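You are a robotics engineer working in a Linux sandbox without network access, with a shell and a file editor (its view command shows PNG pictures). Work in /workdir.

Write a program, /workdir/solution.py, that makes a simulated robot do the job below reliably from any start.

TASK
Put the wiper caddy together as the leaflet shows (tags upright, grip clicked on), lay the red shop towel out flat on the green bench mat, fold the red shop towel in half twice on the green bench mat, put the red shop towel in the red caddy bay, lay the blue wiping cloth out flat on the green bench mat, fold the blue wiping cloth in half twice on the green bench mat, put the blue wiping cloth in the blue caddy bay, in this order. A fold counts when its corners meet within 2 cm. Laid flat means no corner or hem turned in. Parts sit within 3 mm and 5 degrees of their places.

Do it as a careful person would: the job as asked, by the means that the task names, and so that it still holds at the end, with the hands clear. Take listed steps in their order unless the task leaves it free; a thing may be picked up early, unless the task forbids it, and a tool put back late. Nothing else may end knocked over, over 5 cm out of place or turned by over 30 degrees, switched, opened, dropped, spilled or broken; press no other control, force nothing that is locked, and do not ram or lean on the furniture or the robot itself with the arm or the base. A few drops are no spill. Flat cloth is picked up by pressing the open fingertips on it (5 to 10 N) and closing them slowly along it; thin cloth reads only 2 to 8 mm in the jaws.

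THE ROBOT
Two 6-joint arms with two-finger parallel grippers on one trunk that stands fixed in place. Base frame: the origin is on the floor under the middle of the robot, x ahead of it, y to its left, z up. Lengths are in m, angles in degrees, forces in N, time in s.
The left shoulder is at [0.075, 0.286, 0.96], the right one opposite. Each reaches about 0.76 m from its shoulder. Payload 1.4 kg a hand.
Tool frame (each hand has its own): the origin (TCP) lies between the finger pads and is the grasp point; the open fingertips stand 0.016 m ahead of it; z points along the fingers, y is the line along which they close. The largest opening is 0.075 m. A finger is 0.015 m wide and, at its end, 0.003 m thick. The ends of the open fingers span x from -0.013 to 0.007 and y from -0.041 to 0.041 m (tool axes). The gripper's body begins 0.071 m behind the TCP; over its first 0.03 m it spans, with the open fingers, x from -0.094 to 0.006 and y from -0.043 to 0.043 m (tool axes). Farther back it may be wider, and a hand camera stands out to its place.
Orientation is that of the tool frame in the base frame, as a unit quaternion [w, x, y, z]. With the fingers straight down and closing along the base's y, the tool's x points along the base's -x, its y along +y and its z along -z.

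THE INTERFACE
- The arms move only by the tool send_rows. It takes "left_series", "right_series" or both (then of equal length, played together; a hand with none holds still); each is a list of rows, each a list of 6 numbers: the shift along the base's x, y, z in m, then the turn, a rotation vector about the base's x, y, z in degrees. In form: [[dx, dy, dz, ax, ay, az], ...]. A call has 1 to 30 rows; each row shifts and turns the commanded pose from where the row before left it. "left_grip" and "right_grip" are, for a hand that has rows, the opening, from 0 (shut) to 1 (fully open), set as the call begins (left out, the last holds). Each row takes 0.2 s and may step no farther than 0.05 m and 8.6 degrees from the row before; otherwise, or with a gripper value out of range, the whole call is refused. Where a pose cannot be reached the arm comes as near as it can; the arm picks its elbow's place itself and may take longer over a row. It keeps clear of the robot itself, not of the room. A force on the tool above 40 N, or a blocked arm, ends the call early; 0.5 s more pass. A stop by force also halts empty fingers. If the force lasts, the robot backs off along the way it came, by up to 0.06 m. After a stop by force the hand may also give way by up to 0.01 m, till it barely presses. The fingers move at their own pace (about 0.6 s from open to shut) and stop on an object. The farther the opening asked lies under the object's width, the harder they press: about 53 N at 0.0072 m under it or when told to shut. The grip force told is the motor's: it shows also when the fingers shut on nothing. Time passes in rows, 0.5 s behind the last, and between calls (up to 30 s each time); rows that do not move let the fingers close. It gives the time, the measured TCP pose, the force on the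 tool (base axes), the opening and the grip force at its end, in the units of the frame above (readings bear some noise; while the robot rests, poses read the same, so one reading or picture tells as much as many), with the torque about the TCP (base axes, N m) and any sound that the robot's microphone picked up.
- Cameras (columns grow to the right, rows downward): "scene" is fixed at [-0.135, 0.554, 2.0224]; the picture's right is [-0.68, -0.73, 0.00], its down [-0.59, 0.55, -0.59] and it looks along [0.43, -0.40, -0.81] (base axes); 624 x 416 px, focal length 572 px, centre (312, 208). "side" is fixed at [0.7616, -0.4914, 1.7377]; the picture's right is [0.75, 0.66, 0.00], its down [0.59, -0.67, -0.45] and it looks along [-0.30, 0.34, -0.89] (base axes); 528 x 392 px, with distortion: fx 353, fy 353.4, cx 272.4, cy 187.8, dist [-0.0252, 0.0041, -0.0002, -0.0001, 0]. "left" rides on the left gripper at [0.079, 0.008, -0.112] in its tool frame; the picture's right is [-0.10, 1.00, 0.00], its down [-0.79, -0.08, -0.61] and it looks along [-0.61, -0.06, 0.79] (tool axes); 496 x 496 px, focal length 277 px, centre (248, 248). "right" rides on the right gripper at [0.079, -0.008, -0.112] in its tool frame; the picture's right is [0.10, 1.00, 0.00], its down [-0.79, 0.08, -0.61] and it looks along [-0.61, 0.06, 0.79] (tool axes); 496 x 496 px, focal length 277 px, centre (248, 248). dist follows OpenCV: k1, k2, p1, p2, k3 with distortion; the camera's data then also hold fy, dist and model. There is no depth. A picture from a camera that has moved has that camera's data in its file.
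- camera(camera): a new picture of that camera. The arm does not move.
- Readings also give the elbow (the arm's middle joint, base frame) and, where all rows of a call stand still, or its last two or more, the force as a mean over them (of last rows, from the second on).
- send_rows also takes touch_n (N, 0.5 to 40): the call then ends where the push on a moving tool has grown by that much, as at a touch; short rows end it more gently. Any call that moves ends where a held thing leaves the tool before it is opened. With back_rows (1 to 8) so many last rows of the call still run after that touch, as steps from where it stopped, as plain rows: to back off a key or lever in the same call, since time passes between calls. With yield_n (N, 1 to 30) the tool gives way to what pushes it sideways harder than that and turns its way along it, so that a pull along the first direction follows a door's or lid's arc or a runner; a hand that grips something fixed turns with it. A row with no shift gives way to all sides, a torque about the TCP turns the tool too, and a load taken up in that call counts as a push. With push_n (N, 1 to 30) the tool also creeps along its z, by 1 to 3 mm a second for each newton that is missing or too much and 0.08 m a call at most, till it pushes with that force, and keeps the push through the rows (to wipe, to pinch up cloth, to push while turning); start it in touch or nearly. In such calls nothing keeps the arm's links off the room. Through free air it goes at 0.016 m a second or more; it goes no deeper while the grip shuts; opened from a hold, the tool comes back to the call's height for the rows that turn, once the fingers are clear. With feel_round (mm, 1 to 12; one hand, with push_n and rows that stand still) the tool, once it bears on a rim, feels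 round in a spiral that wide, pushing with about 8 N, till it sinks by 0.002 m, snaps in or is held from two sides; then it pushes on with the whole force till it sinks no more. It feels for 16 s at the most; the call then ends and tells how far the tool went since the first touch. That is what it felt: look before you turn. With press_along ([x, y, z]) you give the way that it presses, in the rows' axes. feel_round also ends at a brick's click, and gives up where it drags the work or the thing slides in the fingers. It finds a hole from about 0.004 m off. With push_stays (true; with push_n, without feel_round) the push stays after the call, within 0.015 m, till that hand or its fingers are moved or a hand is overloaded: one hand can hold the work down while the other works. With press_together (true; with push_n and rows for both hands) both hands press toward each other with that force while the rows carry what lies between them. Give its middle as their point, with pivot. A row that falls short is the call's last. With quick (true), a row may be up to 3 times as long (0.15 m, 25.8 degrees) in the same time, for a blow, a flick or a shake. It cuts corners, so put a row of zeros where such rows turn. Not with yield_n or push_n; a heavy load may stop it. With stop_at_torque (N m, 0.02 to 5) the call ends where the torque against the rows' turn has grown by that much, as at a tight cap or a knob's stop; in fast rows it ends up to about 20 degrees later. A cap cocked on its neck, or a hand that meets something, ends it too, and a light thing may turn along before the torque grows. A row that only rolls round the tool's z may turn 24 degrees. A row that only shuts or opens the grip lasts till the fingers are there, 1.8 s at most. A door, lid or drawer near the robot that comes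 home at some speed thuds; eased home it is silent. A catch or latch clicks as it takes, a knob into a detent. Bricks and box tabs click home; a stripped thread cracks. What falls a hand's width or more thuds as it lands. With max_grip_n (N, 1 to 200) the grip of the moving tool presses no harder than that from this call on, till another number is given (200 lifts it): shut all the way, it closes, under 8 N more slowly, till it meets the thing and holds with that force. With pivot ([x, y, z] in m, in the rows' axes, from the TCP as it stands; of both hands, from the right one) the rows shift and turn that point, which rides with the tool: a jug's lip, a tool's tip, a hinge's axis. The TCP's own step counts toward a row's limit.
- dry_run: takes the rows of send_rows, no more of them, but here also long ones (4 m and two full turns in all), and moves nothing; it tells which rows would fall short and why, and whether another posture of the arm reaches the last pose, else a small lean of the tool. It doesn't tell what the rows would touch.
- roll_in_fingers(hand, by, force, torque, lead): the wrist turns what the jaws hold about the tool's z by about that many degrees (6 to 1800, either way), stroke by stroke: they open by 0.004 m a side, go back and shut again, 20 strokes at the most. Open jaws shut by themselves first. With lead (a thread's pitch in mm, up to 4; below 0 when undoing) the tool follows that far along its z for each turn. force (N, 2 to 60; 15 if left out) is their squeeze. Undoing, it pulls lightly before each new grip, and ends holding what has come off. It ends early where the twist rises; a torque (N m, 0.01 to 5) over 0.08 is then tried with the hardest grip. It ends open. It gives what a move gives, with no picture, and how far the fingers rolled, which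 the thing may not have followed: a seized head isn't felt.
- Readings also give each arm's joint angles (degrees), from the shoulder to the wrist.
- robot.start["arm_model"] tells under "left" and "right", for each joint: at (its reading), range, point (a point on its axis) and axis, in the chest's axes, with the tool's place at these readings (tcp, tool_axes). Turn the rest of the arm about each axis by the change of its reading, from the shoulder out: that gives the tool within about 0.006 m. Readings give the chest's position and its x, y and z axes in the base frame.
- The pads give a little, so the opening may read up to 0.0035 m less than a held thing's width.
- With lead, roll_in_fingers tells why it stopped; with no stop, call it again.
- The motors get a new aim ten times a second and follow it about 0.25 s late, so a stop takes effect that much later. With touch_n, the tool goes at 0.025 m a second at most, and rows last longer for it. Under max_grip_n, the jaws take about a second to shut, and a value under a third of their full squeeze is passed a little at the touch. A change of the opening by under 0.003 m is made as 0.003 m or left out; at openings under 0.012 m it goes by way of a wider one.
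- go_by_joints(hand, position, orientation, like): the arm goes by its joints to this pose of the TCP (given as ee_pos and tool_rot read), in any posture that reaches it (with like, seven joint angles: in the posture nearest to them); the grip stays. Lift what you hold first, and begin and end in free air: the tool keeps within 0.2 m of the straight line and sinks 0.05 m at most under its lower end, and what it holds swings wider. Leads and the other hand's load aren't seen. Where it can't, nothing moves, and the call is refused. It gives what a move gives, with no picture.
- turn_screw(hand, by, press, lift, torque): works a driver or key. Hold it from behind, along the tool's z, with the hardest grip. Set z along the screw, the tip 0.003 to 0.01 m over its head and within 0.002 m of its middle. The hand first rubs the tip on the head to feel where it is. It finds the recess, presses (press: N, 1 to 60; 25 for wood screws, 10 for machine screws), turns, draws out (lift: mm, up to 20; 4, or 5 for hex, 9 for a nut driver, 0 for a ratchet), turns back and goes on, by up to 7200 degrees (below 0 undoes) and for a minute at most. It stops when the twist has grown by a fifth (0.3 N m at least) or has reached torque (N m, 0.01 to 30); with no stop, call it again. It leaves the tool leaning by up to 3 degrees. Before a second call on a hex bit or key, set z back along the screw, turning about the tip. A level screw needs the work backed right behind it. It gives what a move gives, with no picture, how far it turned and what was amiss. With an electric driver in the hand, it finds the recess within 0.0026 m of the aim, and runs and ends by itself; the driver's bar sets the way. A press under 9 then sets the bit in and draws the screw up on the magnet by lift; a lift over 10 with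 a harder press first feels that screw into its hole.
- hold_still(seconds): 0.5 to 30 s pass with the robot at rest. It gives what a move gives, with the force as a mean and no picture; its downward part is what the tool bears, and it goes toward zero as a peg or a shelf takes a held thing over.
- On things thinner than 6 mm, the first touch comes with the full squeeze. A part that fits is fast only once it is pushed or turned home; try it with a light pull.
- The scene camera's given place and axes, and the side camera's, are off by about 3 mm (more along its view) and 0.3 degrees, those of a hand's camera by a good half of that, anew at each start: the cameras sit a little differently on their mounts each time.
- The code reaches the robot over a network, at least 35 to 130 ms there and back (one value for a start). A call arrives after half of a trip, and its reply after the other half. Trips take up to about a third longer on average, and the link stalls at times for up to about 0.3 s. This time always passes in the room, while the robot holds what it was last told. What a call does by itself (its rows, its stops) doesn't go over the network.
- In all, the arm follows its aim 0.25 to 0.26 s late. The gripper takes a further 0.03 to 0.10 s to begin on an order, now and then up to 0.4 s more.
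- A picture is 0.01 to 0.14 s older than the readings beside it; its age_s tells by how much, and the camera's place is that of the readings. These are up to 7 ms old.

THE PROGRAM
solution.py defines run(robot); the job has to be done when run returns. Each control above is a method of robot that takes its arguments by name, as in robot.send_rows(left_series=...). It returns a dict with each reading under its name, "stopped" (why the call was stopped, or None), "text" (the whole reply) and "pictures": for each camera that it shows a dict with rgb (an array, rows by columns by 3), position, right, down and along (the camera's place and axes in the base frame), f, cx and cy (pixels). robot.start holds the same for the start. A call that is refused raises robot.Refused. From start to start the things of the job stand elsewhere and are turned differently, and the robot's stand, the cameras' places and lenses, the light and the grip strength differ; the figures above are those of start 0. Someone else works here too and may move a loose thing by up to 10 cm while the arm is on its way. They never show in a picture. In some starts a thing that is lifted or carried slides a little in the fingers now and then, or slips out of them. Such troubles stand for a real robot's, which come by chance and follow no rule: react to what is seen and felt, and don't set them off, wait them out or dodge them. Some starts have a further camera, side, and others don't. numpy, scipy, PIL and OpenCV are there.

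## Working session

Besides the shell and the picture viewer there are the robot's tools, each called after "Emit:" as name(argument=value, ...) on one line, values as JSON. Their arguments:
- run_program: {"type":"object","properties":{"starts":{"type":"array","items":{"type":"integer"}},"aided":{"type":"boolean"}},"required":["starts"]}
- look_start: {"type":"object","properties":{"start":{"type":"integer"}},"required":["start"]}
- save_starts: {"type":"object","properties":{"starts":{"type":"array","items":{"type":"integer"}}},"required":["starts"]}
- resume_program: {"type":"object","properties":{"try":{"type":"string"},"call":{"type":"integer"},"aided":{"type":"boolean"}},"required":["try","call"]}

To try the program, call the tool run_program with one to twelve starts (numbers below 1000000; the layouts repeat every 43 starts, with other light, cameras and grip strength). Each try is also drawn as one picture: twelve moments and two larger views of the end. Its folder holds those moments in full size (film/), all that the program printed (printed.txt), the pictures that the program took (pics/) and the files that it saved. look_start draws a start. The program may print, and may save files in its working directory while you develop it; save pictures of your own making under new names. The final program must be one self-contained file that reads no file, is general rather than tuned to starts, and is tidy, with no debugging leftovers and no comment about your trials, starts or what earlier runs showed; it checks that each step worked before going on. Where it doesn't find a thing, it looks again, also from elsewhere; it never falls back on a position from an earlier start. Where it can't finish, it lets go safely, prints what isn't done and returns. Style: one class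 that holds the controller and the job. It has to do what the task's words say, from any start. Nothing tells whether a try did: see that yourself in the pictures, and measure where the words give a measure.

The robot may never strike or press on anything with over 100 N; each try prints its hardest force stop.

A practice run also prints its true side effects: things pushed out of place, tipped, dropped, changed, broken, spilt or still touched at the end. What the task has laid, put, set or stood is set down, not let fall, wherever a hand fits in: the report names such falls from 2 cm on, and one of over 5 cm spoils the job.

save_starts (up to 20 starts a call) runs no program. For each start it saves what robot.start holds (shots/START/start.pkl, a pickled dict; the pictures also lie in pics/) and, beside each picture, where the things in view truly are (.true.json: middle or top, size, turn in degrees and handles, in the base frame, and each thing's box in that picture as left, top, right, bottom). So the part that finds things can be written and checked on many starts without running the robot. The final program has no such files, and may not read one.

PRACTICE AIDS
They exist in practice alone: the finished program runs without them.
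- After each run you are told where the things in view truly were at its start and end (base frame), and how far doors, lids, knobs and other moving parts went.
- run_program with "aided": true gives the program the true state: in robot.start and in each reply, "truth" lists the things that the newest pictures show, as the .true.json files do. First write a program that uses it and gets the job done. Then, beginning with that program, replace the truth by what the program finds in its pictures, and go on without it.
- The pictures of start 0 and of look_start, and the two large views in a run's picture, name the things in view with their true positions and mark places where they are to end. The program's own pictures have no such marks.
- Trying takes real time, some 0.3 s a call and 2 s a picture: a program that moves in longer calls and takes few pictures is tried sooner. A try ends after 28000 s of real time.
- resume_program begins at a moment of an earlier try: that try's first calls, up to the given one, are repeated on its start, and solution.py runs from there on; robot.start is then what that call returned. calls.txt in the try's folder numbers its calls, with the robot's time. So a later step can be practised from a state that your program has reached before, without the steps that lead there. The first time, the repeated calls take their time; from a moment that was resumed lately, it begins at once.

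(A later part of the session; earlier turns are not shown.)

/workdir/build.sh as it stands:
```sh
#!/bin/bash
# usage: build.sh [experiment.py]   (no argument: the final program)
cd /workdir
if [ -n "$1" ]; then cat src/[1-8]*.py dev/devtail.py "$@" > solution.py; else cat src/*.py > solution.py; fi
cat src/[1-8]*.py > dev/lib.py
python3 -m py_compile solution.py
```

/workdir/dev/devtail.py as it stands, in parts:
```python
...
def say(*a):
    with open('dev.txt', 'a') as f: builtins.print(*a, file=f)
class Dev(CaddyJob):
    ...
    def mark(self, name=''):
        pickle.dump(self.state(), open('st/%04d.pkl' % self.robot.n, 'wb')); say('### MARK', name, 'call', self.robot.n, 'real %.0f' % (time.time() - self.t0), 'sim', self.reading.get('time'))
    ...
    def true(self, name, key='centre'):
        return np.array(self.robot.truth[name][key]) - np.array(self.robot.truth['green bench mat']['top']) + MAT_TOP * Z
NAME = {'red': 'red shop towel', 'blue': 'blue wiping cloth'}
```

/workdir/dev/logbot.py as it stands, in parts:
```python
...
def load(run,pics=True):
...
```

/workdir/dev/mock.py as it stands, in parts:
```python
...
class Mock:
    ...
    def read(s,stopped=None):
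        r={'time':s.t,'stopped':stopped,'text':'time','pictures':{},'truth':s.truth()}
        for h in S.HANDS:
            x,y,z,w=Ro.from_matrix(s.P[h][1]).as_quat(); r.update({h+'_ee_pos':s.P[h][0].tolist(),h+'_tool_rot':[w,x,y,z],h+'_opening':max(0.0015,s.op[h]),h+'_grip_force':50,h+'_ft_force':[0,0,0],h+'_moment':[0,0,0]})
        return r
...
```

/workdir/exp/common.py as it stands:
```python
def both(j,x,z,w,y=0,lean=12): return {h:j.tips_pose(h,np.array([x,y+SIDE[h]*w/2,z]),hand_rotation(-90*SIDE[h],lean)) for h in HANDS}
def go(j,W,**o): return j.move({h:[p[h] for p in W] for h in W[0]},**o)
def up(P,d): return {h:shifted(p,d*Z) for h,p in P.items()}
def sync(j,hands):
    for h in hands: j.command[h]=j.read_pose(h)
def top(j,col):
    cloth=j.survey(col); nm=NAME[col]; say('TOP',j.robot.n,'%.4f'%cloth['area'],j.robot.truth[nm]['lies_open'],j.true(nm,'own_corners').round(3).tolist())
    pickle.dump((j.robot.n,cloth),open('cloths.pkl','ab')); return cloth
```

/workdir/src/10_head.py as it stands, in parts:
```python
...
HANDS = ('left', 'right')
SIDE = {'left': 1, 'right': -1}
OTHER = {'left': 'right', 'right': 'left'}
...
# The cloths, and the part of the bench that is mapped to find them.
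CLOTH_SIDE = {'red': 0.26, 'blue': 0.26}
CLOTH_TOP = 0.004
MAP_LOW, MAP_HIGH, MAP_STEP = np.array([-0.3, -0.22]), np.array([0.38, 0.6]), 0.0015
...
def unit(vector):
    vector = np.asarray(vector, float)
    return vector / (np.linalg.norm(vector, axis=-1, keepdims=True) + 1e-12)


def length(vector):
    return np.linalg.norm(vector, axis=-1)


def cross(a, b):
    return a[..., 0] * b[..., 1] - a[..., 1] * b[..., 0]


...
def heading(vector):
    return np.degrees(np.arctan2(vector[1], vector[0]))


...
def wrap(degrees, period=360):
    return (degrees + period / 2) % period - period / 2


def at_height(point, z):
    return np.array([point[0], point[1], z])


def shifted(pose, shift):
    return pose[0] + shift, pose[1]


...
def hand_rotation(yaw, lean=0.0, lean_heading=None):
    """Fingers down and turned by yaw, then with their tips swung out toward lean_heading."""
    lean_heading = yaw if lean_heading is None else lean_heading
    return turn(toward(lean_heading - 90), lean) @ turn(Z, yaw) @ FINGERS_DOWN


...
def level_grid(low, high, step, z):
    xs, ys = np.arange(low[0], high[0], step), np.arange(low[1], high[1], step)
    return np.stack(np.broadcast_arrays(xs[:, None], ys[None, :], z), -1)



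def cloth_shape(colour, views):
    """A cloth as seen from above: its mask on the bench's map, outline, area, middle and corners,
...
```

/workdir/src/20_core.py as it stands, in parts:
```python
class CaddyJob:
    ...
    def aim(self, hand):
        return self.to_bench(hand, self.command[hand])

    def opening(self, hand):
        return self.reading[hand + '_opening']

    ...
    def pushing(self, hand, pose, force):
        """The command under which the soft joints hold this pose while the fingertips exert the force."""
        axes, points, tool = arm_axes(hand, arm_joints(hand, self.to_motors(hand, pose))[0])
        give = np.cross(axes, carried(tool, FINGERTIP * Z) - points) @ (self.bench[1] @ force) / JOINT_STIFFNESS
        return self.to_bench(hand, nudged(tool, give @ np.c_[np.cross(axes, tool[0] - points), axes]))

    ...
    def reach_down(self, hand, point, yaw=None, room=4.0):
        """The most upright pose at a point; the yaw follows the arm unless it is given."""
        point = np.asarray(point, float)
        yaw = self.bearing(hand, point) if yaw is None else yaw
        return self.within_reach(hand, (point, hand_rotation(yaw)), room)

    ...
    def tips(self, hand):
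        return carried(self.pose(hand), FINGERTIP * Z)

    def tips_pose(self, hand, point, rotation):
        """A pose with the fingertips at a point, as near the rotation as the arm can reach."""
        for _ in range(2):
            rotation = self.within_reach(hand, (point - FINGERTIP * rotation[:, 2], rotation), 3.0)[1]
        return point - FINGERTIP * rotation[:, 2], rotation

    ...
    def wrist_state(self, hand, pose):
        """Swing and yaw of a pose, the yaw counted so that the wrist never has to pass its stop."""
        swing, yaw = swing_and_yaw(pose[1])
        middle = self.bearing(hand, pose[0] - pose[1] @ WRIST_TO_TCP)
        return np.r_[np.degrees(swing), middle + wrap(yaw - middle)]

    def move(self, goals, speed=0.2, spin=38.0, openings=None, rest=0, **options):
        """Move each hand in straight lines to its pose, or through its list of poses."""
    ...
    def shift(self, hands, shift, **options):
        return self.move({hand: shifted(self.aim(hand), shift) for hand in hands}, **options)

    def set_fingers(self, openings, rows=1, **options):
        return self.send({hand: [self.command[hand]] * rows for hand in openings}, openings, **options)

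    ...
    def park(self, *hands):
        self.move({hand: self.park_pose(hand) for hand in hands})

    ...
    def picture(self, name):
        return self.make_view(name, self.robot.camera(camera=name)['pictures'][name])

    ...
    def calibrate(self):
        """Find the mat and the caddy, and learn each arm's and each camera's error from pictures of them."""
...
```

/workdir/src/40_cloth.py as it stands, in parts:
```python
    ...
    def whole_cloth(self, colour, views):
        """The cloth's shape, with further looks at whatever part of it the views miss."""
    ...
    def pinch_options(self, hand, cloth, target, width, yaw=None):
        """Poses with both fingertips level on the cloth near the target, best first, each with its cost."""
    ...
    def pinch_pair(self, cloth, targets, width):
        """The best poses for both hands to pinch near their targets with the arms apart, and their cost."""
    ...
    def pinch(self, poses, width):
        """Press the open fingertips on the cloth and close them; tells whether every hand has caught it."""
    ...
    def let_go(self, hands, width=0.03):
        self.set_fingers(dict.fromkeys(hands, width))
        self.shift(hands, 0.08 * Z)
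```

```bash
cd /workdir && cat dev/logbot.py dev/mock.py dev/dv.py dev/tops.py dev/tips.py tools/mont.py; cat exp/e5.py exp/e6.py
```

```text
import pickle,time,numpy as np,cv2,os
class Log:
    """dev wrapper: records every call"""
    def __init__(s,robot):
        s._r=robot; s.start=robot.start; s.Refused=robot.Refused; s.n=0; s.f=open('log.pkl','wb'); s.t0=time.time()
        os.makedirs('im',exist_ok=True)
        s.truth={}
        s._rec('start',{},robot.start,0)
    def _rec(s,name,kw,r,dt):
        d=dict(r); P={}
        for c,p in (r.get('pictures') or {}).items():
            p=dict(p); fn='im/%04d_%s.png'%(s.n,c); cv2.imwrite(fn,p.pop('rgb')[...,::-1],[cv2.IMWRITE_PNG_COMPRESSION,1]); p['file']=fn; P[c]=p
        d['pictures']=P
        for t in r.get('truth') or []: s.truth[t['name']]=t
        pickle.dump((s.n,name,kw,d,dt),s.f); s.f.flush()
    def __getattr__(s,name):
        fn=getattr(s._r,name)
        def call(**kw):
            t=time.time(); s.n+=1
            r=fn(**kw); s._rec(name,kw,r,time.time()-t); return r
        return call
def load(run,pics=True):
    out=[]
    with open(run+'/log.pkl','rb') as f:
        while True:
            try: e=pickle.load(f)
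            except Exception: break
            if pics:
                for p in e[3]['pictures'].values(): p['rgb']=cv2.imread(run+'/'+p['file'])[...,::-1].copy()
            out.append(e)
    return out
"""kinematic mock: python3 dev/mock.py [start]"""
import sys,os,pickle,shutil,numpy as np,cv2,time
sys.path.insert(0,'/workdir'); import solution as S
from scipy.spatial.transform import Rotation as Ro
class Refused(Exception): pass
class Mock:
    Refused=Refused
    def __init__(s):
        s.st=pickle.load(open('/workdir/shots/0/start.pkl','rb')); s.t=0; s.P={}; s.op={h:0.075 for h in S.HANDS}
        for h in S.HANDS:
            w,x,y,z=s.st[h+'_tool_rot']; s.P[h]=(np.array(s.st[h+'_ee_pos']),Ro.from_quat([x,y,z,w]).as_matrix())
        s.mount={h:S.compose(S.inverse(s.P[h]),S.CaddyJob.given_camera(s.st['pictures'][h])) for h in S.HANDS}
        s.rng=np.random.default_rng(0); s.k=0; s.draw(); s.start=dict(s.read(),pictures={c:s.pic(c) for c in s.st['pictures']})
    def draw(s):
        s.map=np.full((1600,1200,3),170,np.uint8)
        def poly(p,c): cv2.fillPoly(s.map,[((np.array(p)+[0.425,0.8])*1000).astype(np.int32)],c)
        sq=np.array([[1,1],[-1,1],[-1,-1],[1,-1]])
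        poly(sq*0.165,(50,120,90)); poly(sq*S.PATCH_HALF+[0.04-0.097,-0.305],(190,50,50)); poly(sq*S.PATCH_HALF+[0.04+0.097,-0.305],(60,100,200))
        c=(170,60,60) if int(sys.argv[1] if len(sys.argv)>1 else 0)%2==0 else (60,100,190)
        if s.k==0: poly(sq*0.07+s.rng.normal(0,0.02,(4,2))+[-0.06,0.33],c)
        else: poly(sq*0.13@S.turn(S.Z,s.rng.normal(0,20)/s.k**2)[:2,:2]+s.rng.normal(0,0.03,(4,2))/s.k**3,c)
    def pic(s,c):
        p=dict(s.st['pictures'][c]); cam=S.compose(s.P[c],s.mount[c]) if c in S.HANDS else S.CaddyJob.given_camera(p)
        p['position']=cam[0]; p['right'],p['down'],p['along']=cam[1].T; H,W=p['rgb'].shape[:2]
        v={'camera':cam,'focus':np.array([p['f']]*2),'centre':np.array([p['cx'],p['cy']])-0.5,'lens':np.array(p.get('dist',[0,0])[:2],float)}
        g=S.on_plane(v,np.dstack(np.meshgrid(np.arange(W),np.arange(H))),0.743)
        p['rgb']=cv2.GaussianBlur(cv2.remap(s.map,((g[...,:2]+[0,0.8])*1000).astype(np.float32),None,1,borderValue=(150,150,150)),(0,0),0.7); return p
    def truth(s):
        return [dict(name=n,centre=[0.4,0,0.75],top=[0.425,0,0.742],own_corners=[[0.4,0,0.75]]*4,lies_open=0.5,yaw=0,tilt=0) for n in ('green bench mat','red shop towel','blue wiping cloth','divider','red tag','blue tag','carry grip')]
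    def read(s,stopped=None):
        r={'time':s.t,'stopped':stopped,'text':'time','pictures':{},'truth':s.truth()}
        for h in S.HANDS:
            x,y,z,w=Ro.from_matrix(s.P[h][1]).as_quat(); r.update({h+'_ee_pos':s.P[h][0].tolist(),h+'_tool_rot':[w,x,y,z],h+'_opening':max(0.0015,s.op[h]),h+'_grip_force':50,h+'_ft_force':[0,0,0],h+'_moment':[0,0,0]})
        return r
    def camera(s,camera): return {'pictures':{camera:s.pic(camera)},'truth':s.truth()}
    def hold_still(s,seconds): s.t+=seconds; return s.read()
    def send_rows(s,**k):
        laid=False
        for h in S.HANDS:
            rows=k.get(h+'_series',[]); assert len(rows)<=30
            if h+'_grip' in k:
                assert rows; laid|=s.op[h]==0 and k[h+'_grip']>0 and s.P[h][0][2]<0.78; s.op[h]=k[h+'_grip']*0.075
            for r in rows:
                f=3 if k.get('quick') else 1
                assert S.length(r[:3])<=0.05*f and S.length(r[3:])<=8.6*f
                s.P[h]=S.nudged(s.P[h],np.r_[r[:3],np.radians(r[3:])])
            if rows: n=len(rows)
        if laid: s.k+=1; s.draw()
        s.t+=0.6+0.2*n; return s.read()
d='/tmp/mock/x_start%s'%(sys.argv[1] if len(sys.argv)>1 else 0); shutil.rmtree(d,True); os.makedirs(d); os.chdir(d)
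t=time.time(); m=Mock(); S.run(m); print('ok sim %.0f real %.0f'%(m.t,time.time()-t))
import sys,pickle,cv2,numpy as np
sys.path.insert(0,'/workdir/dev'); sys.path.insert(0,'/workdir/tools')
from lib import *
from mont import montage
from logbot import load
np.set_printoptions(precision=4,suppress=True,linewidth=200)
def views(run,pics=True):
    out={}
    with open('/workdir/runs/%s/views.pkl'%run,'rb') as f:
        while True:
            try: v=pickle.load(f)
            except Exception: break
            out[v['n']]=v
    for v in out.values(): v['run']=run
    if pics:
        for v in out.values(): fill(v)
    return out
def fill(v):
    rgb=cv2.imread('/workdir/runs/%s/im/%04d_%s.png'%(v['run'],v['n'],v['name']))[...,::-1]
    v['image']=rgb.astype(np.float32); v.update(colour_masks(rgb)); return v
def bgr(im): return np.ascontiguousarray(np.clip(im,0,255).astype(np.uint8)[...,::-1])
def label(i,t,y=12):
    cv2.putText(i,t,(3,y),0,0.42,(0,0,0),3);cv2.putText(i,t,(3,y),0,0.42,(0,255,255),1); return i
class Off(CaddyJob):
    def __init__(s,v):
        s.bench=v['bench']; s.caddy=v['caddy']; s.v=v
        s.play={h:np.zeros(6) for h in HANDS}; s.error={h:np.zeros(len(ERROR_SPREAD)) for h in HANDS}
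    def pose(s,h): return s.v['hands'][h][0]
    def opening(s,h): return s.v['hands'][h][1]
_fill=fill
def fill(v):
    _fill(v); j=Off(v); name=v['name']
    balls=[b for h in HANDS if h!=name for b in zip(*j.balls(h,j.pose(h)))]
    v['clear']=1-hidden_pixels(v,j.opening(name) if name in HANDS else 0,balls); return v
def true(v,name,key='centre'): return np.array(v['truth'][name][key])-np.array(v['truth']['green bench mat']['top'])+MAT_TOP*Z
NAME = {'red': 'red shop towel', 'blue': 'blue wiping cloth'}
"""tops.py run starts... : rectified surveys, one row per start (robot at the bottom)"""
from dv import *
def allp(f):
    out=[]
    try:
        with open(f,'rb') as h:
            while True: out.append(pickle.load(h))
    except Exception: return out
def topview(vs,lo=(-0.24,-0.21),hi=(0.21,0.24),step=0.002):
    G=level_grid(lo,hi,step,CLOTH_TOP)[::-1,::-1]; im=np.zeros(G.shape); best=np.full(G.shape[:2],9.0)
    for v in vs:
        if 'image' not in v: fill(v)
        px=project(v,G); d=np.where(sample(v['clear'].astype(np.float32),px)>0.99,length(G-v['camera'][0]),9.0)
        m=d<best; im[m]=sample(v['image'],px)[m]; best=np.minimum(best,d)
    px=lambda p:(int((G[0,0,1]-p[1])/step),int((G[0,0,0]-p[0])/step))
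    return bgr(im),px
if __name__=='__main__':
    rows=[]; step=float(sys.argv[2]); N=int(sys.argv[3])
    for s in sys.argv[4:]:
        run='%s_start%s'%(sys.argv[1],s); V=views(run,False); C=allp('/workdir/runs/%s/cloths.pkl'%run); P=dict(allp('/workdir/runs/%s/plans.pkl'%run)); row=[]
        for n,c in C:
            ns=c.get('ns') or [k for k in V if n-5<=k<=n and 'tool' in V[k] and V[k]['tool'][0][2]>0.15]
            im,px=topview([V[k] for k in ns],step=step); nm=NAME[c['colour']]
            if nm in V[n]['truth']:
                for k,p in enumerate(true(V[n],nm,'own_corners')): cv2.circle(im,px(p),2,[(0,255,255),(255,255,255),(0,0,0),(255,0,255)][k],-1)
            for h,pose in P.get(n,{}).items(): cv2.line(im,px(carried(pose,[0,0.016,0.016])),px(carried(pose,[0,-0.016,0.016])),(0,255,0),1)
            row.append(label(im,'%s/%d %.2f'%(s,n,V[n]['truth'].get(nm,{}).get('lies_open',0))))
        rows+=row+[row[0]*0]*(-len(row)%N)
    cv2.imwrite('/workdir/v/a.png',montage(rows,N))
"""tips.py run cols [first last]: crops round the fingertips of the low pictures"""
from dv import *
ims=[]
for run in sys.argv[1].split(','):
    V=views(run,False); a,b=(int(sys.argv[3]),int(sys.argv[4])) if len(sys.argv)>3 else (0,9999)
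    for n,v in V.items():
        if 'tool' in v and v['tool'][0][2]<0.1 and a<=n<=b:
            fill(v); ims.append(label(cv2.resize(bgr(v['image'])[130:300,163:333],(175,175)),'%s/%d %s %.1f'%(run.split('start')[1],n,v['name'][0],v['hands'][v['name']][1]*1000)))
cv2.imwrite('/workdir/v/a.png',montage(ims,int(sys.argv[2])))
import sys,cv2,numpy as np
def montage(ims,cols,scale=1):
    h=max(i.shape[0] for i in ims); w=max(i.shape[1] for i in ims)
    rows=(len(ims)+cols-1)//cols
    M=np.zeros((rows*h,cols*w,3),np.uint8)
    for k,i in enumerate(ims):
        if i.ndim==2: i=cv2.cvtColor(i,cv2.COLOR_GRAY2BGR)
        r,c=divmod(k,cols); M[r*h:r*h+i.shape[0],c*w:c*w+i.shape[1]]=i
    if scale!=1: M=cv2.resize(M,None,fx=scale,fy=scale,interpolation=cv2.INTER_AREA if scale<1 else cv2.INTER_CUBIC)
    return M
if __name__=='__main__':
    out,cols,scale=sys.argv[1],int(sys.argv[2]),float(sys.argv[3])
    ims=[]
    for f in sys.argv[4:]:
        i=cv2.imread(f)
        if scale!=1: i=cv2.resize(i,None,fx=scale,fy=scale,interpolation=cv2.INTER_AREA if scale<1 else cv2.INTER_CUBIC)
        lab='/'.join([p for p in f.split('/') if p not in('pics','film','shots')][-2:])[:-4]
        cv2.putText(i,lab,(3,12),0,0.42,(0,0,0),3);cv2.putText(i,lab,(3,12),0,0.42,(0,255,255),1); ims.append(i)
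    cv2.imwrite(out,montage(ims,cols))
def run(robot):
    j=Dev(robot); j.restore('008_start9',129); col='blue'; top(j,col); k=0
    for w,mode,slow in itertools.product((0.02,0.032,0.045),('d7','d13','p5','p9'),(0,1)):
        P=both(j,-0.08+0.16*((k*7)%24)/23,MAT_TOP,0.2,0.012,22); k+=1
        go(j,[up(P,0.03),up(P,0.015)],openings={h:w for h in P})
        j.move_on(up(P,{'d7':-0.007,'d13':-0.013}.get(mode,-0.004)),speed=0.08)
        o={'push_n':int(mode[1])} if mode[0]=='p' else {}
        if o: j.set_fingers({h:w for h in P},rows=5,**o)
        F=[j.reading[h+'_ft_force'][2] for h in P]; z=[j.tips(h)[2]*1000 for h in P]
        j.set_fingers({h:0 for h in P},rows=7 if o else 1,max_grip_n=20 if slow else 200,**o)
        F2=[j.reading[h+'_ft_force'][2] for h in P]; op=[j.opening(h)*1000 for h in P]
        j.shift(P,0.035*Z,speed=0.1); sync(j,P)
        say('TRIAL',w,mode,slow,'F',F,F2,'z',np.round(z,1),'op',np.round(op,1),np.round([j.opening(h)*1000 for h in P],1))
        if max(j.opening(h) for h in P)>0.0005:
            j.move_on(up(P,-0.005),speed=0.08); j.set_fingers({h:w+0.008 for h in P},max_grip_n=200)
        if k%8==0: j.shift(P,0.05*Z); top(j,col); j.mark()
def trial(j,h,p,yaw,ws,tilt=0):
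    R=hand_rotation(yaw)@turn(X,tilt); P={h:(np.array([*p,0.004])-FINGERTIP*R[:,2],R)}
    go(j,[up(P,0.1),up(P,0.012)],openings={h:ws[0]})
    j.move_on(up(P,-0.008),speed=0.04); j.picture(h)
    for w in ws[1:]: j.set_fingers({h:w}); j.picture(h)
    j.shift(P,0.04*Z,speed=0.1); j.picture(h)
    j.shift(P,-0.04*Z,speed=0.04)
    for w in (0.015,0.03,0.045,0.06): j.set_fingers({h:w}); j.picture(h)
    j.shift(P,0.04*Z,speed=0.1); j.picture(h)
    j.shift(P,0.1*Z); j.park(h)
def run(robot):
    j=Dev(robot); j.restore('008_start9',129); col='blue'; j.park('right')
    trial(j,'left',(0.01,0.132),-90,(0.045,0.03,0.015,0))
    trial(j,'right',(0.12,-0.11),90,(0.045,0.03,0.015,0))
    trial(j,'left',(0.135,0.14),-90,(0.045,0.03,0.015,0))
    top(j,col)
```

View /workdir/start0/pics/000_scene.png

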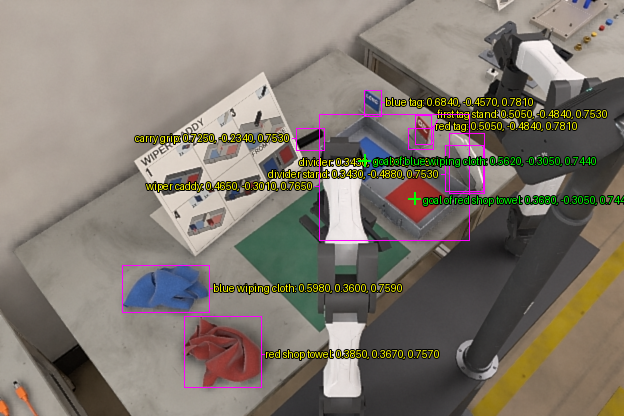

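```bash
cd /workdir && ls shots/0 shots/0/pics | head -20; python3 - <<'E'
import json,glob
for s in (0,5):
    f=glob.glob('shots/%d/pics/*scene*.true.json'%s)[0]
    for t in json.load(open(f))['things'] if isinstance(json.load(open(f)),dict) else json.load(open(f)):
        if s==0 or 'towel' in t['name']: print(json.dumps(t))
E
ls runs
```

```text
shots/0:
pics
start.pkl

shots/0/pics:
000_left.json
000_left.png
000_left.true.json
000_right.json
000_right.png
000_right.true.json
000_scene.json
000_scene.png
000_scene.true.json
000_side.json
000_side.png
000_side.true.json
{"name": "divider", "centre": [0.343, -0.488, 0.788], "size": [0.192, 0.005, 0.084], "yaw": -26.0, "tilt": 0, "foot_top_z": [0.746, 0.83], "box": [449, 133, 484, 193]}
{"name": "red tag", "centre": [0.505, -0.484, 0.781], "size": [0.06, 0.004, 0.07], "yaw": -14.0, "tilt": 0, "foot_top_z": [0.746, 0.816], "box": [415, 115, 431, 144]}
{"name": "blue tag", "centre": [0.684, -0.457, 0.781], "size": [0.06, 0.004, 0.07], "yaw": 1.0, "tilt": 0, "foot_top_z": [0.746, 0.816], "box": [364, 90, 381, 116]}
{"name": "carry grip", "centre": [0.725, -0.234, 0.753], "size": [0.09, 0.024, 0.026], "yaw": 82.0, "tilt": 0, "foot_top_z": [0.74, 0.766], "box": [296, 128, 324, 150]}
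{"name": "red shop towel", "centre": [0.385, 0.367, 0.757], "corners": [[0.323, 0.296, 0.741], [0.484, 0.347, 0.751], [0.437, 0.429, 0.753], [0.285, 0.358, 0.749]], "top_z": 0.798, "own_corners": [[0.421, 0.393, 0.741], [0.484, 0.347, 0.751], [0.322, 0.344, 0.741], [0.343, 0.448, 0.748]], "lies_open": 0.26, "box": [184, 316, 261, 387]}
{"name": "green bench mat", "top": [0.425, 0.0, 0.742], "size": [0.33, 0.33], "yaw": -90.0}
{"name": "red caddy bay", "top": [0.368, -0.305, 0.744], "size": [0.19, 0.182], "yaw": -90.0}
{"name": "blue wiping cloth", "centre": [0.598, 0.36, 0.759], "corners": [[0.587, 0.279, 0.753], [0.663, 0.379, 0.759], [0.641, 0.471, 0.747], [0.516, 0.359, 0.752]], "top_z": 0.792, "own_corners": [[0.52, 0.364, 0.741], [0.518, 0.301, 0.741], [0.587, 0.279, 0.753], [0.63, 0.467, 0.741]], "lies_open": 0.23, "box": [122, 265, 209, 312]}
{"name": "blue caddy bay", "top": [0.562, -0.305, 0.744], "size": [0.19, 0.182], "yaw": -90.0}
{"name": "divider stand", "centre": [0.343, -0.488, 0.753], "size": [0.16, 0.044, 0.026], "yaw": -26.0, "tilt": 0, "foot_top_z": [0.74, 0.766], "box": [445, 145, 483, 191]}
{"name": "first tag stand", "centre": [0.505, -0.484, 0.753], "size": [0.07, 0.044, 0.026], "yaw": -14.0, "tilt": 0, "foot_top_z": [0.74, 0.766], "box": [408, 128, 433, 149]}
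{"name": "wiper caddy", "centre": [0.465, -0.301, 0.765], "size": [0.208, 0.386, 0.05], "yaw": -90.0, "tilt": 0, "foot_top_z": [0.74, 0.79], "box": [319, 114, 469, 240]}
{"name": "red shop towel", "centre": [0.369, 0.295, 0.758], "corners": [[0.355, 0.219, 0.752], [0.469, 0.277, 0.746], [0.321, 0.371, 0.741], [0.251, 0.277, 0.741]], "top_z": 0.798, "own_corners": [[0.407, 0.318, 0.741], [0.469, 0.277, 0.746], [0.279, 0.305, 0.741], [0.321, 0.371, 0.741]], "lies_open": 0.28, "box": [223, 288, 284, 341]}
003_start0
004_start0
004_start1
004_start2
004_start8
005_start1
005_start2
006_start0
006_start1
006_start19
006_start25
007_start0
008_start0
008_start1
008_start10
008_start11
008_start2
008_start3
008_start4
008_start5
008_start6
008_start7
008_start8
008_start9
009_start9
010_start9
011_start9
```

```bash
cd /workdir && for s in 0 1 2 3 4 5 6 7 8 9 10 11; do grep TOP runs/008_start$s/dev.txt | awk -v s=$s 'BEGIN{printf "%s: ",s} {printf "%.3f(%.2f) ", sqrt($3/$4), $4} END{print ""}'; done; grep TOP runs/008_start9/dev.txt | tail -3
```

```text
0: 0.263(0.43) 0.577(6.00) 0.264(0.45) 2.291(4.00) 0.272(0.62) 1.844(5.00) 1.275(8.00) 1.414(1.00) 0.272(0.64) 1.844(5.00) 0.816(3.00) 0.270(0.64) 1.871(4.00) 1.000(2.00) 0.271(0.65) 1.936(4.00) 1.000(2.00) 0.274(0.70) 
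1: 0.275(0.30) 0.272(0.33) 2.398(4.00) 0.272(0.65) 2.598(4.00) 0.277(0.74) 2.000(4.00) 1.000(2.00) 0.275(0.75) 2.769(3.00) 0.276(0.81) 2.582(3.00) 0.276(0.76) 
2: 0.267(0.40) 0.707(4.00) 0.268(0.41) 0.707(4.00) 0.266(0.42) 0.266(0.42) 1.414(4.00) 0.269(0.52) 2.646(3.00) 0.268(0.49) 1.000(2.00) 0.271(0.50) 
3: 0.274(0.42) 2.408(5.00) 0.276(0.80) 2.398(4.00) 0.274(0.82) 2.582(3.00) 0.275(0.94) 2.582(3.00) 0.275(0.92) 2.582(3.00) 0.275(0.88) 2.291(4.00) 0.274(0.86) 
4: 0.816(3.00) 0.271(0.28) 0.265(0.29) 0.264(0.29) 2.872(4.00) 0.270(0.65) 0.270(0.68) 0.269(0.69) 3.000(3.00) 0.273(0.82) 
5: 0.184(0.24) 0.258(0.21) 2.000(6.00) 0.258(0.37) 2.887(3.00) 0.266(0.32) 2.693(4.00) 0.261(0.36) 0.500(8.00) 0.261(0.37) 0.500(8.00) 0.264(0.37) 
6: 0.263(0.33) 2.449(5.00) 0.261(0.37) 1.612(5.00) 1.095(5.00) 0.816(3.00) 2.449(4.00) 4.219(5.00) 0.270(0.67) 2.236(3.00) 0.707(4.00) 0.816(3.00) 0.270(0.69) 1.936(4.00) 3.317(1.00) 1.414(1.00) 1.414(1.00) 0.270(0.69) 2.236(3.00) 3.317(1.00) 0.270(0.69) 1.936(4.00) 0.816(3.00) 0.816(3.00) 0.270(0.69) 
7: 0.277(0.40) 0.275(0.39) 0.277(0.40) 0.278(0.41) 2.236(4.00) 0.275(0.63) 0.707(4.00) 0.273(0.64) 1.915(6.00) 0.277(0.81) 
8: 0.269(0.31) 1.949(5.00) 0.265(0.38) 1.414(2.00) 0.265(0.38) 1.414(2.00) 0.265(0.38) 2.000(1.00) 0.265(0.38) 2.000(1.00) 0.265(0.38) 2.000(1.00) 0.265(0.38) 
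9: 0.255(0.40) 1.690(7.00) 0.258(0.42) 2.280(5.00) 0.265(0.52) 1.732(4.00) 0.816(3.00) 0.267(0.53) 1.936(4.00) 0.816(3.00) 2.582(3.00) 4.290(5.00) 0.272(0.90) 2.291(4.00) 0.816(3.00) 2.291(4.00) 4.243(5.00) 0.275(0.94) 0.274(0.96) 
10: 1.155(3.00) 0.268(0.25) 0.265(0.27) 0.266(0.29) 0.269(0.32) 1.155(3.00) 0.268(0.36) 1.155(3.00) 0.262(0.47) 2.236(5.00) 3.000(1.00) 0.266(0.47) 
11: 0.272(0.50) 2.082(6.00) 0.946(19.00) 0.269(0.43) 1.414(2.00) 0.269(0.43) 1.803(4.00) 1.414(2.00) 0.269(0.43) 1.803(4.00) 1.414(2.00) 0.269(0.43) 1.803(4.00) 1.414(2.00) 0.269(0.43) 1.732(4.00) 2.000(1.00) 0.269(0.43) 
112 go 90r 5s t=169 | l [102.0, 104.1, 68.5] e[88.0, -107.3, -281.5] F[-1.5, 0.3, -0.4] op 3.0/7 | r [-106.9, 118.2, 24.3] e[-123.6, 250.0, -328.0] F[-0.3, 0.5, 0.7] op 1.6/57 {'touch_n': 2.5} STOP stopped in row 2 (left hand): the force on the tool changed by as much as was asked; the commanded pose now lies on the row's line, as far along as the tool got
TOP 120 0.0710 0.94 [[0.123, 0.137, 0.003], [0.139, -0.116, 0.016], [-0.123, -0.131, 0.007], [-0.11, 0.129, 0.003]]
TOP 132 0.0723 0.96 [[0.133, 0.152, 0.014], [0.141, -0.111, 0.003], [-0.124, -0.13, 0.009], [-0.113, 0.133, 0.003]]
```

```bash
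cd /workdir && python3 - <<'E'
import re
s=open('src/10_head.py').read()
s=s.replace("CLOTH_SIDE = {'red': 0.26, 'blue': 0.26}\nCLOTH_TOP = 0.004","CLOTH_SIDE, CLOTH_TOP = 0.27, 0.004")
s=s.replace("    return np.stack(np.broadcast_arrays(xs[:, None], ys[None, :], z), -1)\n\n\n\n","    return np.stack(np.broadcast_arrays(xs[:, None], ys[None, :], z), -1)\n\n\n")
s=s.rstrip('\n')+'''


def corner_merit(corner):
    """How much a corner of the outline looks like a corner of the cloth itself, from 0 to 1."""
    square = np.exp(-((corner['angle'] - 90) / 20) ** 2)
    pointed = np.clip((100 - corner['angle']) / 30, 0, 1)
    return square * np.prod(np.minimum(1, np.array(corner['runs']) / 0.06)) + 0.35 * pointed * (1 - square)


def likely_hems(cloth):
    """Pairs of the outline's corners with their merit, those first that most look like the ends of one hem."""
    hems = []
    for a, b in itertools.permutations(cloth['corners'], 2):
        span = b['point'] - a['point']
        between = np.roll(cloth['outline'], -a['index'], 0)[:(b['index'] - a['index']) % len(cloth['outline'])]
        bulge = cross(between - a['point'], unit(span)).max()
        share = length(span) / CLOTH_SIDE
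        straight = np.exp(-bulge / 0.025) * share ** 2
        if share > 0.4:
            merit = (0.25 + corner_merit(a)) * (0.25 + corner_merit(b)) * (0.15 + straight if share < 1.05 else 0.05)
            hems.append((merit, a, b))
    return sorted(hems, key=lambda hem: -hem[0])

'''
open('src/10_head.py','w').write(s)
E
cat > exp/e7.py <<'E'
def draw_out(j,cloth,rng):
    h='left' if cloth['middle'][1]>0.08 else rng.choice(HANDS); W=0.05; best=None
    for c in cloth['corners']:
        o=j.pinch_options(h,cloth,c['point']+0.02*c['inward'],W)
        if o:
            sc=length(c['point']-cloth['middle'])+0.06*corner_merit(c)-0.012*o[0][0]+rng.normal(0,0.01)
            if best is None or sc>best[0]: best=sc,o[0][1],c
    j.park(OTHER[h]); P={h:best[1]}; c=best[2]
    pickle.dump((j.robot.n-1,P),open('plans.pkl','ab'))
    ok=j.pinch(P,W); j.picture(h); say('PINCH1',ok,j.opening(h))
    if not ok: j.shift([h],0.1*Z); return False
    j.move({h:[j.reach_down(h,at_height(0.6*cloth['middle']+0.4*c['point'],0.40)),j.reach_down(h,[0.0,-0.13*SIDE[h],0.41]),j.reach_down(h,[-0.0,0.12*SIDE[h],0.06]),j.reach_down(h,[-0.0,0.16*SIDE[h],0.026])]},speed=0.2)
    j.let_go([h],0.05); return True
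def hem(j,cloth,rng,W=0.036):
    best=None
    for score,a,b in likely_hems(cloth)[:5]:
        if best and score<best[0]: break
        for l,r in ((a,b),(b,a)):
            if abs(wrap(heading(l['point']-r['point'])-90))>100: continue
            u=unit(r['point']-l['point']); n=np.array([-u[1],u[0]]); n*=np.sign(n@(cloth['middle']-l['point']))
            P,cost=j.pinch_pair(cloth,{'left':l['point']+0.018*l['inward']+0.012*n,'right':r['point']+0.018*r['inward']+0.012*n},W)
            if P and (best is None or score/(1+0.1*cost)>best[0]): best=(score/(1+0.1*cost),P,l,r,cost,np.sign(cross(n,u)))
    if best is None: say('NO PAIR'); return draw_out(j,cloth,rng)
    _,P,l,r,cost,way=best
    say('PAIR',best[0],cost,way,[(c['point'],int(c['angle']),c['runs']) for c in (l,r)],[j.wrist_state(h,P[h]).round() for h in HANDS])
    pickle.dump((j.robot.n,P),open('plans.pkl','ab'))
    ok=j.pinch(P,W); say('PINCH2',ok,[j.opening(h) for h in HANDS])
    for h in HANDS: j.picture(h)
    if not ok:
        j.shift(HANDS,-0.022*Z,speed=0.06); j.let_go(HANDS,W); return False
    line=j.tips('left')-j.tips('right'); w=min(length(line),0.3); rot=wrap(90-heading(line))
    yaws={h:np.clip(j.wrist_state(h,P[h])[3]+rot,-28*SIDE[h]-85,-28*SIDE[h]+85) for h in HANDS}
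    def both(x,z,w): return {h:j.tips_pose(h,np.array([x*way,SIDE[h]*w/2+max(0,w-0.26)/2,z]),hand_rotation(yaws[h],10 if abs(yaws[h])>45 and yaws[h]*SIDE[h]<0 else 0)) for h in HANDS}
    go(j,[{h:shifted(j.aim(h),0.08*Z) for h in HANDS},both(-0.05,0.32,w)])
    for k in range(5):
        w+=0.025; go(j,[both(-0.05,0.32,w)],speed=0.1); got=length(j.tips('left')-j.tips('right')); say('WIDTH',w,got)
        if w-got>0.015 or w>0.3: break
    w=got+j.tense
    say(j.true(j.nm,'own_corners').tolist())
    go(j,[both(-0.18,0.29,w),both(-0.18,0.245,w),both(-0.13,0.205,w),both(0.03,0.04,w),both(0.065,0.014,w)],speed=0.18)
    say('op',[j.opening(h) for h in HANDS])
    def pressed(x,w,f): return {h:j.pushing(h,p,-f*Z) for h,p in both(x,0.005,w).items()}
    go(j,[pressed(0.07,w,j.f2)],speed=0.04)
    go(j,[pressed(0.11,w,j.f2)],speed=0.07,openings=dict.fromkeys(HANDS,W))
    for h in HANDS: j.picture(h)
    go(j,[both(0.115,0.02,got),both(0.115,0.1,got)])
    return True
def run(robot):
    j=Dev(robot); j.calibrate(); j.set_fingers({'left':0.0}); j.mark('cal')
    s=int(os.getcwd().split('start')[-1]); col=('red','blue')[s%2]; j.nm=NAME[col]; rng=np.random.default_rng(0)
    j.force=7; j.squeeze=200; j.tense=0.012; j.f2=(1.5,3.0,4.5)[s//2%3]; say('VAR',col,j.f2)
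    for k in range(3):
        if draw_out(j,j.whole_cloth(col,[]),rng): break
    for rep in range(8):
        cloth=top(j,col); j.mark('seen')
        if rep==7 or time.time()-j.t0>1300: break
        hem(j,cloth,rng)
E
./build.sh exp/common.py exp/e7.py && python3 dev/mock.py 0 && grep -v look /tmp/mock/x_start0/dev.txt | cut -c1-220 | sed -n 12,70p
```

```text
ok sim 233 real 27
24 park 6r 0s t=30 | r [-168.7, -437.6, 250.0] e[0.0, 0.0, 0.0] F[0, 0, 0] op 75.0/50  
27 run 1r 0s t=31 | l [-168.6, 437.7, 250.0] e[0.0, 0.0, 0.0] F[0, 0, 0] op 1.5/50  
### MARK cal call 27 real 3 sim 31.000000000000004
VAR red 1.5
28 whole_cloth 4r 0s t=32 | l [-110.8, 319.3, 275.2] e[0.0, 0.0, 0.0] F[0, 0, 0] op 1.5/50 | r [-168.6, -437.6, 250.0] e[0.0, 0.0, 0.0] F[0, 0, 0] op 75.0/50  
30 park 1r 0s t=33 | r [-168.6, -437.6, 250.0] e[0.0, 0.0, 0.0] F[0, 0, 0] op 75.0/50  
31 pinch 8r 0s t=35 | l [9.4, 311.4, 32.0] e[0.0, 0.0, 0.0] F[0, 0, 0] op 50.0/50  
32 press 5r 0s t=37 | l [5.2, 311.0, 5.3] e[0.0, 0.0, 0.0] F[0, 0, 0] op 50.0/50  
33 pinch 1r 0s t=38 | l [5.2, 311.0, 5.3] e[0.0, 0.0, 0.0] F[0, 0, 0] op 1.5/50 {'max_grip_n': 200} 
34 pinch 3r 0s t=39 | l [9.5, 311.4, 50.0] e[0.0, 0.0, 0.0] F[0, 0, 0] op 1.5/50  
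PINCH1 True 0.0015
37 draw_out 34r 0s t=47 | l [0.0, 160.1, 26.0] e[0.0, 0.0, 0.0] F[0, 0, 0] op 1.5/50  
38 let_go 1r 0s t=48 | l [0.0, 160.1, 26.0] e[0.0, 0.0, 0.0] F[0, 0, 0] op 50.0/50  
39 let_go 2r 0s t=49 | l [0.0, 160.1, 106.0] e[0.0, 0.0, 0.0] F[0, 0, 0] op 50.0/50  
40 survey 8r 0s t=51 | l [-130.0, 130.0, 330.0] e[0.0, 0.0, 0.0] F[0, 0, 0] op 1.5/50 | r [-130.0, -129.9, 330.1] e[0.0, 0.0, 0.0] F[0, 0, 0] op 1.5/50  
TOP 42 0.0585 0.5 [[-0.025, 0.0, 0.01], [-0.025, 0.0, 0.01], [-0.025, 0.0, 0.01], [-0.025, 0.0, 0.01]]
### MARK seen call 42 real 5 sim 51.00000000000001
PAIR 1.0692899925101709 1.2465564738291925 1.0 [(array([0.0531, 0.1336]), 78, [0.26, 0.244]), (array([ 0.1294, -0.108 ]), 91, [0.252, 0.26])] [array([-10.,  -3.,   0., -73.]), array([ 10.,   3.,  -0., 107.])]
43 pinch 16r 0s t=55 | l [33.9, 108.2, 32.9] e[0.0, 0.0, 0.0] F[0, 0, 0] op 36.0/50 | r [100.4, -106.6, 33.0] e[0.0, 0.0, 0.0] F[0, 0, 0] op 36.0/50  
44 press 7r 0s t=57 | l [20.5, 113.8, 1.0] e[0.0, 0.0, 0.0] F[0, 0, 0] op 36.0/50 | r [86.3, -111.3, -4.8] e[0.0, 0.0, 0.0] F[0, 0, 0] op 36.0/50  
45 pinch 1r 0s t=58 | l [20.5, 113.8, 1.0] e[0.0, 0.0, 0.0] F[0, 0, 0] op 1.5/50 | r [86.3, -111.3, -4.8] e[0.0, 0.0, 0.0] F[0, 0, 0] op 1.5/50 {'max_grip_n': 200} 
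46 pinch 3r 0s t=59 | l [33.9, 108.0, 51.0] e[0.0, 0.0, 0.0] F[0, 0, 0] op 1.5/50 | r [100.6, -106.5, 51.0] e[0.0, 0.0, 0.0] F[0, 0, 0] op 1.5/50  
PINCH2 True [0.0015, 0.0015]
49 go 9r 0s t=61 | l [-52.7, 114.0, 335.1] e[0.0, 0.0, 0.0] F[0, 0, 0] op 1.5/50 | r [-52.8, -114.0, 335.1] e[0.0, 0.0, 0.0] F[0, 0, 0] op 1.5/50  
50 go 1r 0s t=62 | l [-52.7, 126.5, 335.1] e[0.0, 0.0, 0.0] F[0, 0, 0] op 1.5/50 | r [-52.8, -126.5, 335.1] e[0.0, 0.0, 0.0] F[0, 0, 0] op 1.5/50  
WIDTH 0.24403143619489737 0.24413855911330645
51 go 1r 0s t=63 | l [-52.8, 143.4, 335.1] e[0.0, 0.0, 0.0] F[0, 0, 0] op 1.5/50 | r [-52.8, -134.4, 335.1] e[0.0, 0.0, 0.0] F[0, 0, 0] op 1.5/50  
WIDTH 0.2690314361948974 0.26902969137850796
52 go 2r 0s t=64 | l [-52.9, 168.2, 335.2] e[0.0, 0.0, 0.0] F[0, 0, 0] op 1.5/50 | r [-52.8, -134.4, 335.1] e[0.0, 0.0, 0.0] F[0, 0, 0] op 1.5/50  
WIDTH 0.2940314361948974 0.294029139797164
53 go 2r 0s t=65 | l [-53.0, 193.0, 335.2] e[0.0, 0.0, 0.0] F[0, 0, 0] op 1.5/50 | r [-52.8, -134.4, 335.1] e[0.0, 0.0, 0.0] F[0, 0, 0] op 1.5/50  
WIDTH 0.31903143619489743 0.3190314373465099
[[-0.024999999999999967, 0.0, 0.010000000000000007], [-0.024999999999999967, 0.0, 0.010000000000000007], [-0.024999999999999967, 0.0, 0.010000000000000007], [-0.024999999999999967, 0.0, 0.010000000000000007]]
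54 go 17r 0s t=69 | l [65.0, 203.8, 29.7] e[0.0, 0.0, 0.0] F[0, 0, 0] op 1.5/50 | r [65.0, -132.8, 29.8] e[0.0, 0.0, 0.0] F[0, 0, 0] op 1.5/50  
op [0.0015, 0.0015]
55 go 2r 0s t=70 | l [66.9, 204.3, 16.4] e[0.0, 0.0, 0.0] F[0, 0, 0] op 1.5/50 | r [67.0, -133.7, 16.1] e[0.0, 0.0, 0.0] F[0, 0, 0] op 1.5/50  
56 go 3r 0s t=71 | l [106.8, 204.2, 15.6] e[0.0, 0.0, 0.0] F[0, 0, 0] op 36.0/50 | r [107.0, -133.6, 15.3] e[0.0, 0.0, 0.0] F[0, 0, 0] op 36.0/50  
59 go 3r 0s t=72 | l [115.0, 191.7, 115.8] e[0.0, 0.0, 0.0] F[0, 0, 0] op 36.0/50 | r [115.0, -132.8, 115.7] e[0.0, 0.0, 0.0] F[0, 0, 0] op 36.0/50  
60 survey 10r 0s t=75 | l [-130.0, 130.0, 330.0] e[0.0, 0.0, 0.0] F[0, 0, 0] op 1.5/50 | r [-130.0, -130.0, 330.0] e[0.0, 0.0, 0.0] F[0, 0, 0] op 1.5/50  
63 whole_cloth 8r 0s t=77 | l [7.0, 42.7, 262.5] e[0.0, 0.0, 0.0] F[0, 0, 0] op 1.5/50 | r [-168.7, -437.6, 250.0] e[0.0, 0.0, 0.0] F[0, 0, 0] op 1.5/50  
TOP 64 0.0683 0.5 [[-0.025, 0.0, 0.01], [-0.025, 0.0, 0.01], [-0.025, 0.0, 0.01], [-0.025, 0.0, 0.01]]
### MARK seen call 64 real 7 sim 77.0
PAIR 1.3851370910757472 0.3732782369146026 1.0 [(array([0.1207, 0.1343]), 89, [0.264, 0.26]), (array([ 0.1309, -0.123 ]), 91, [0.264, 0.264])] [array([  0.,  -0.,   0., -88.]), array([10.,  0., -0., 92.])]
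65 pinch 20r 0s t=82 | l [97.1, 120.2, 32.0] e[0.0, 0.0, 0.0] F[0, 0, 0] op 36.0/50 | r [103.7, -114.0, 33.0] e[0.0, 0.0, 0.0] F[0, 0, 0] op 36.0/50  
66 press 7r 0s t=84 | l [85.6, 120.7, -5.4] e[0.0, 0.0, 0.0] F[0, 0, 0] op 36.0/50 | r [89.5, -118.8, -4.8] e[0.0, 0.0, 0.0] F[0, 0, 0] op 36.0/50  
67 pinch 1r 0s t=84 | l [85.6, 120.7, -5.4] e[0.0, 0.0, 0.0] F[0, 0, 0] op 1.5/50 | r [89.5, -118.8, -4.8] e[0.0, 0.0, 0.0] F[0, 0, 0] op 1.5/50 {'max_grip_n': 200} 
68 pinch 3r 0s t=86 | l [97.1, 120.1, 50.1] e[0.0, 0.0, 0.0] F[0, 0, 0] op 1.5/50 | r [103.8, -114.1, 50.9] e[0.0, 0.0, 0.0] F[0, 0, 0] op 1.5/50  
PINCH2 True [0.0015, 0.0015]
71 go 9r 0s t=88 | l [-52.8, 120.3, 335.1] e[0.0, 0.0, 0.0] F[0, 0, 0] op 1.5/50 | r [-52.7, -120.3, 335.1] e[0.0, 0.0, 0.0] F[0, 0, 0] op 1.5/50  
72 go 1r 0s t=89 | l [-52.8, 132.7, 335.1] e[0.0, 0.0, 0.0] F[0, 0, 0] op 1.5/50 | r [-52.8, -132.7, 335.1] e[0.0, 0.0, 0.0] F[0, 0, 0] op 1.5/50  
WIDTH 0.2565626798614928 0.25661893240447814
73 go 2r 0s t=90 | l [-52.9, 155.8, 335.1] e[0.0, 0.0, 0.0] F[0, 0, 0] op 1.5/50 | r [-52.8, -134.4, 335.1] e[0.0, 0.0, 0.0] F[0, 0, 0] op 1.5/50  
WIDTH 0.2815626798614928 0.28156110526232064
74 go 2r 0s t=91 | l [-53.0, 180.6, 335.2] e[0.0, 0.0, 0.0] F[0, 0, 0] op 1.5/50 | r [-52.8, -134.4, 335.1] e[0.0, 0.0, 0.0] F[0, 0, 0] op 1.5/50  
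WIDTH 0.3065626798614928 0.3065615227019717
[[-0.024999999999999967, 0.0, 0.010000000000000007], [-0.024999999999999967, 0.0, 0.010000000000000007], [-0.024999999999999967, 0.0, 0.010000000000000007], [-0.024999999999999967, 0.0, 0.010000000000000007]]
75 go 17r 0s t=95 | l [64.9, 191.4, 29.7] e[0.0, 0.0, 0.0] F[0, 0, 0] op 1.5/50 | r [65.0, -132.8, 29.8] e[0.0, 0.0, 0.0] F[0, 0, 0] op 1.5/50  
op [0.0015, 0.0015]
76 go 2r 0s t=96 | l [66.9, 191.9, 16.4] e[0.0, 0.0, 0.0] F[0, 0, 0] op 1.5/50 | r [67.0, -133.7, 16.0] e[0.0, 0.0, 0.0] F[0, 0, 0] op 1.5/50  
```

```bash
cd /workdir && sed -i 's/SIDE\[h\]\*w\/2+max(0,w-0.26)\/2,z/SIDE[h]*w\/2+max(0,length(line)-0.25)\/2,z/' exp/e7.py && ./build.sh exp/common.py exp/e7.py && python3 dev/mock.py 1
```

```text
ok sim 230 real 28
```

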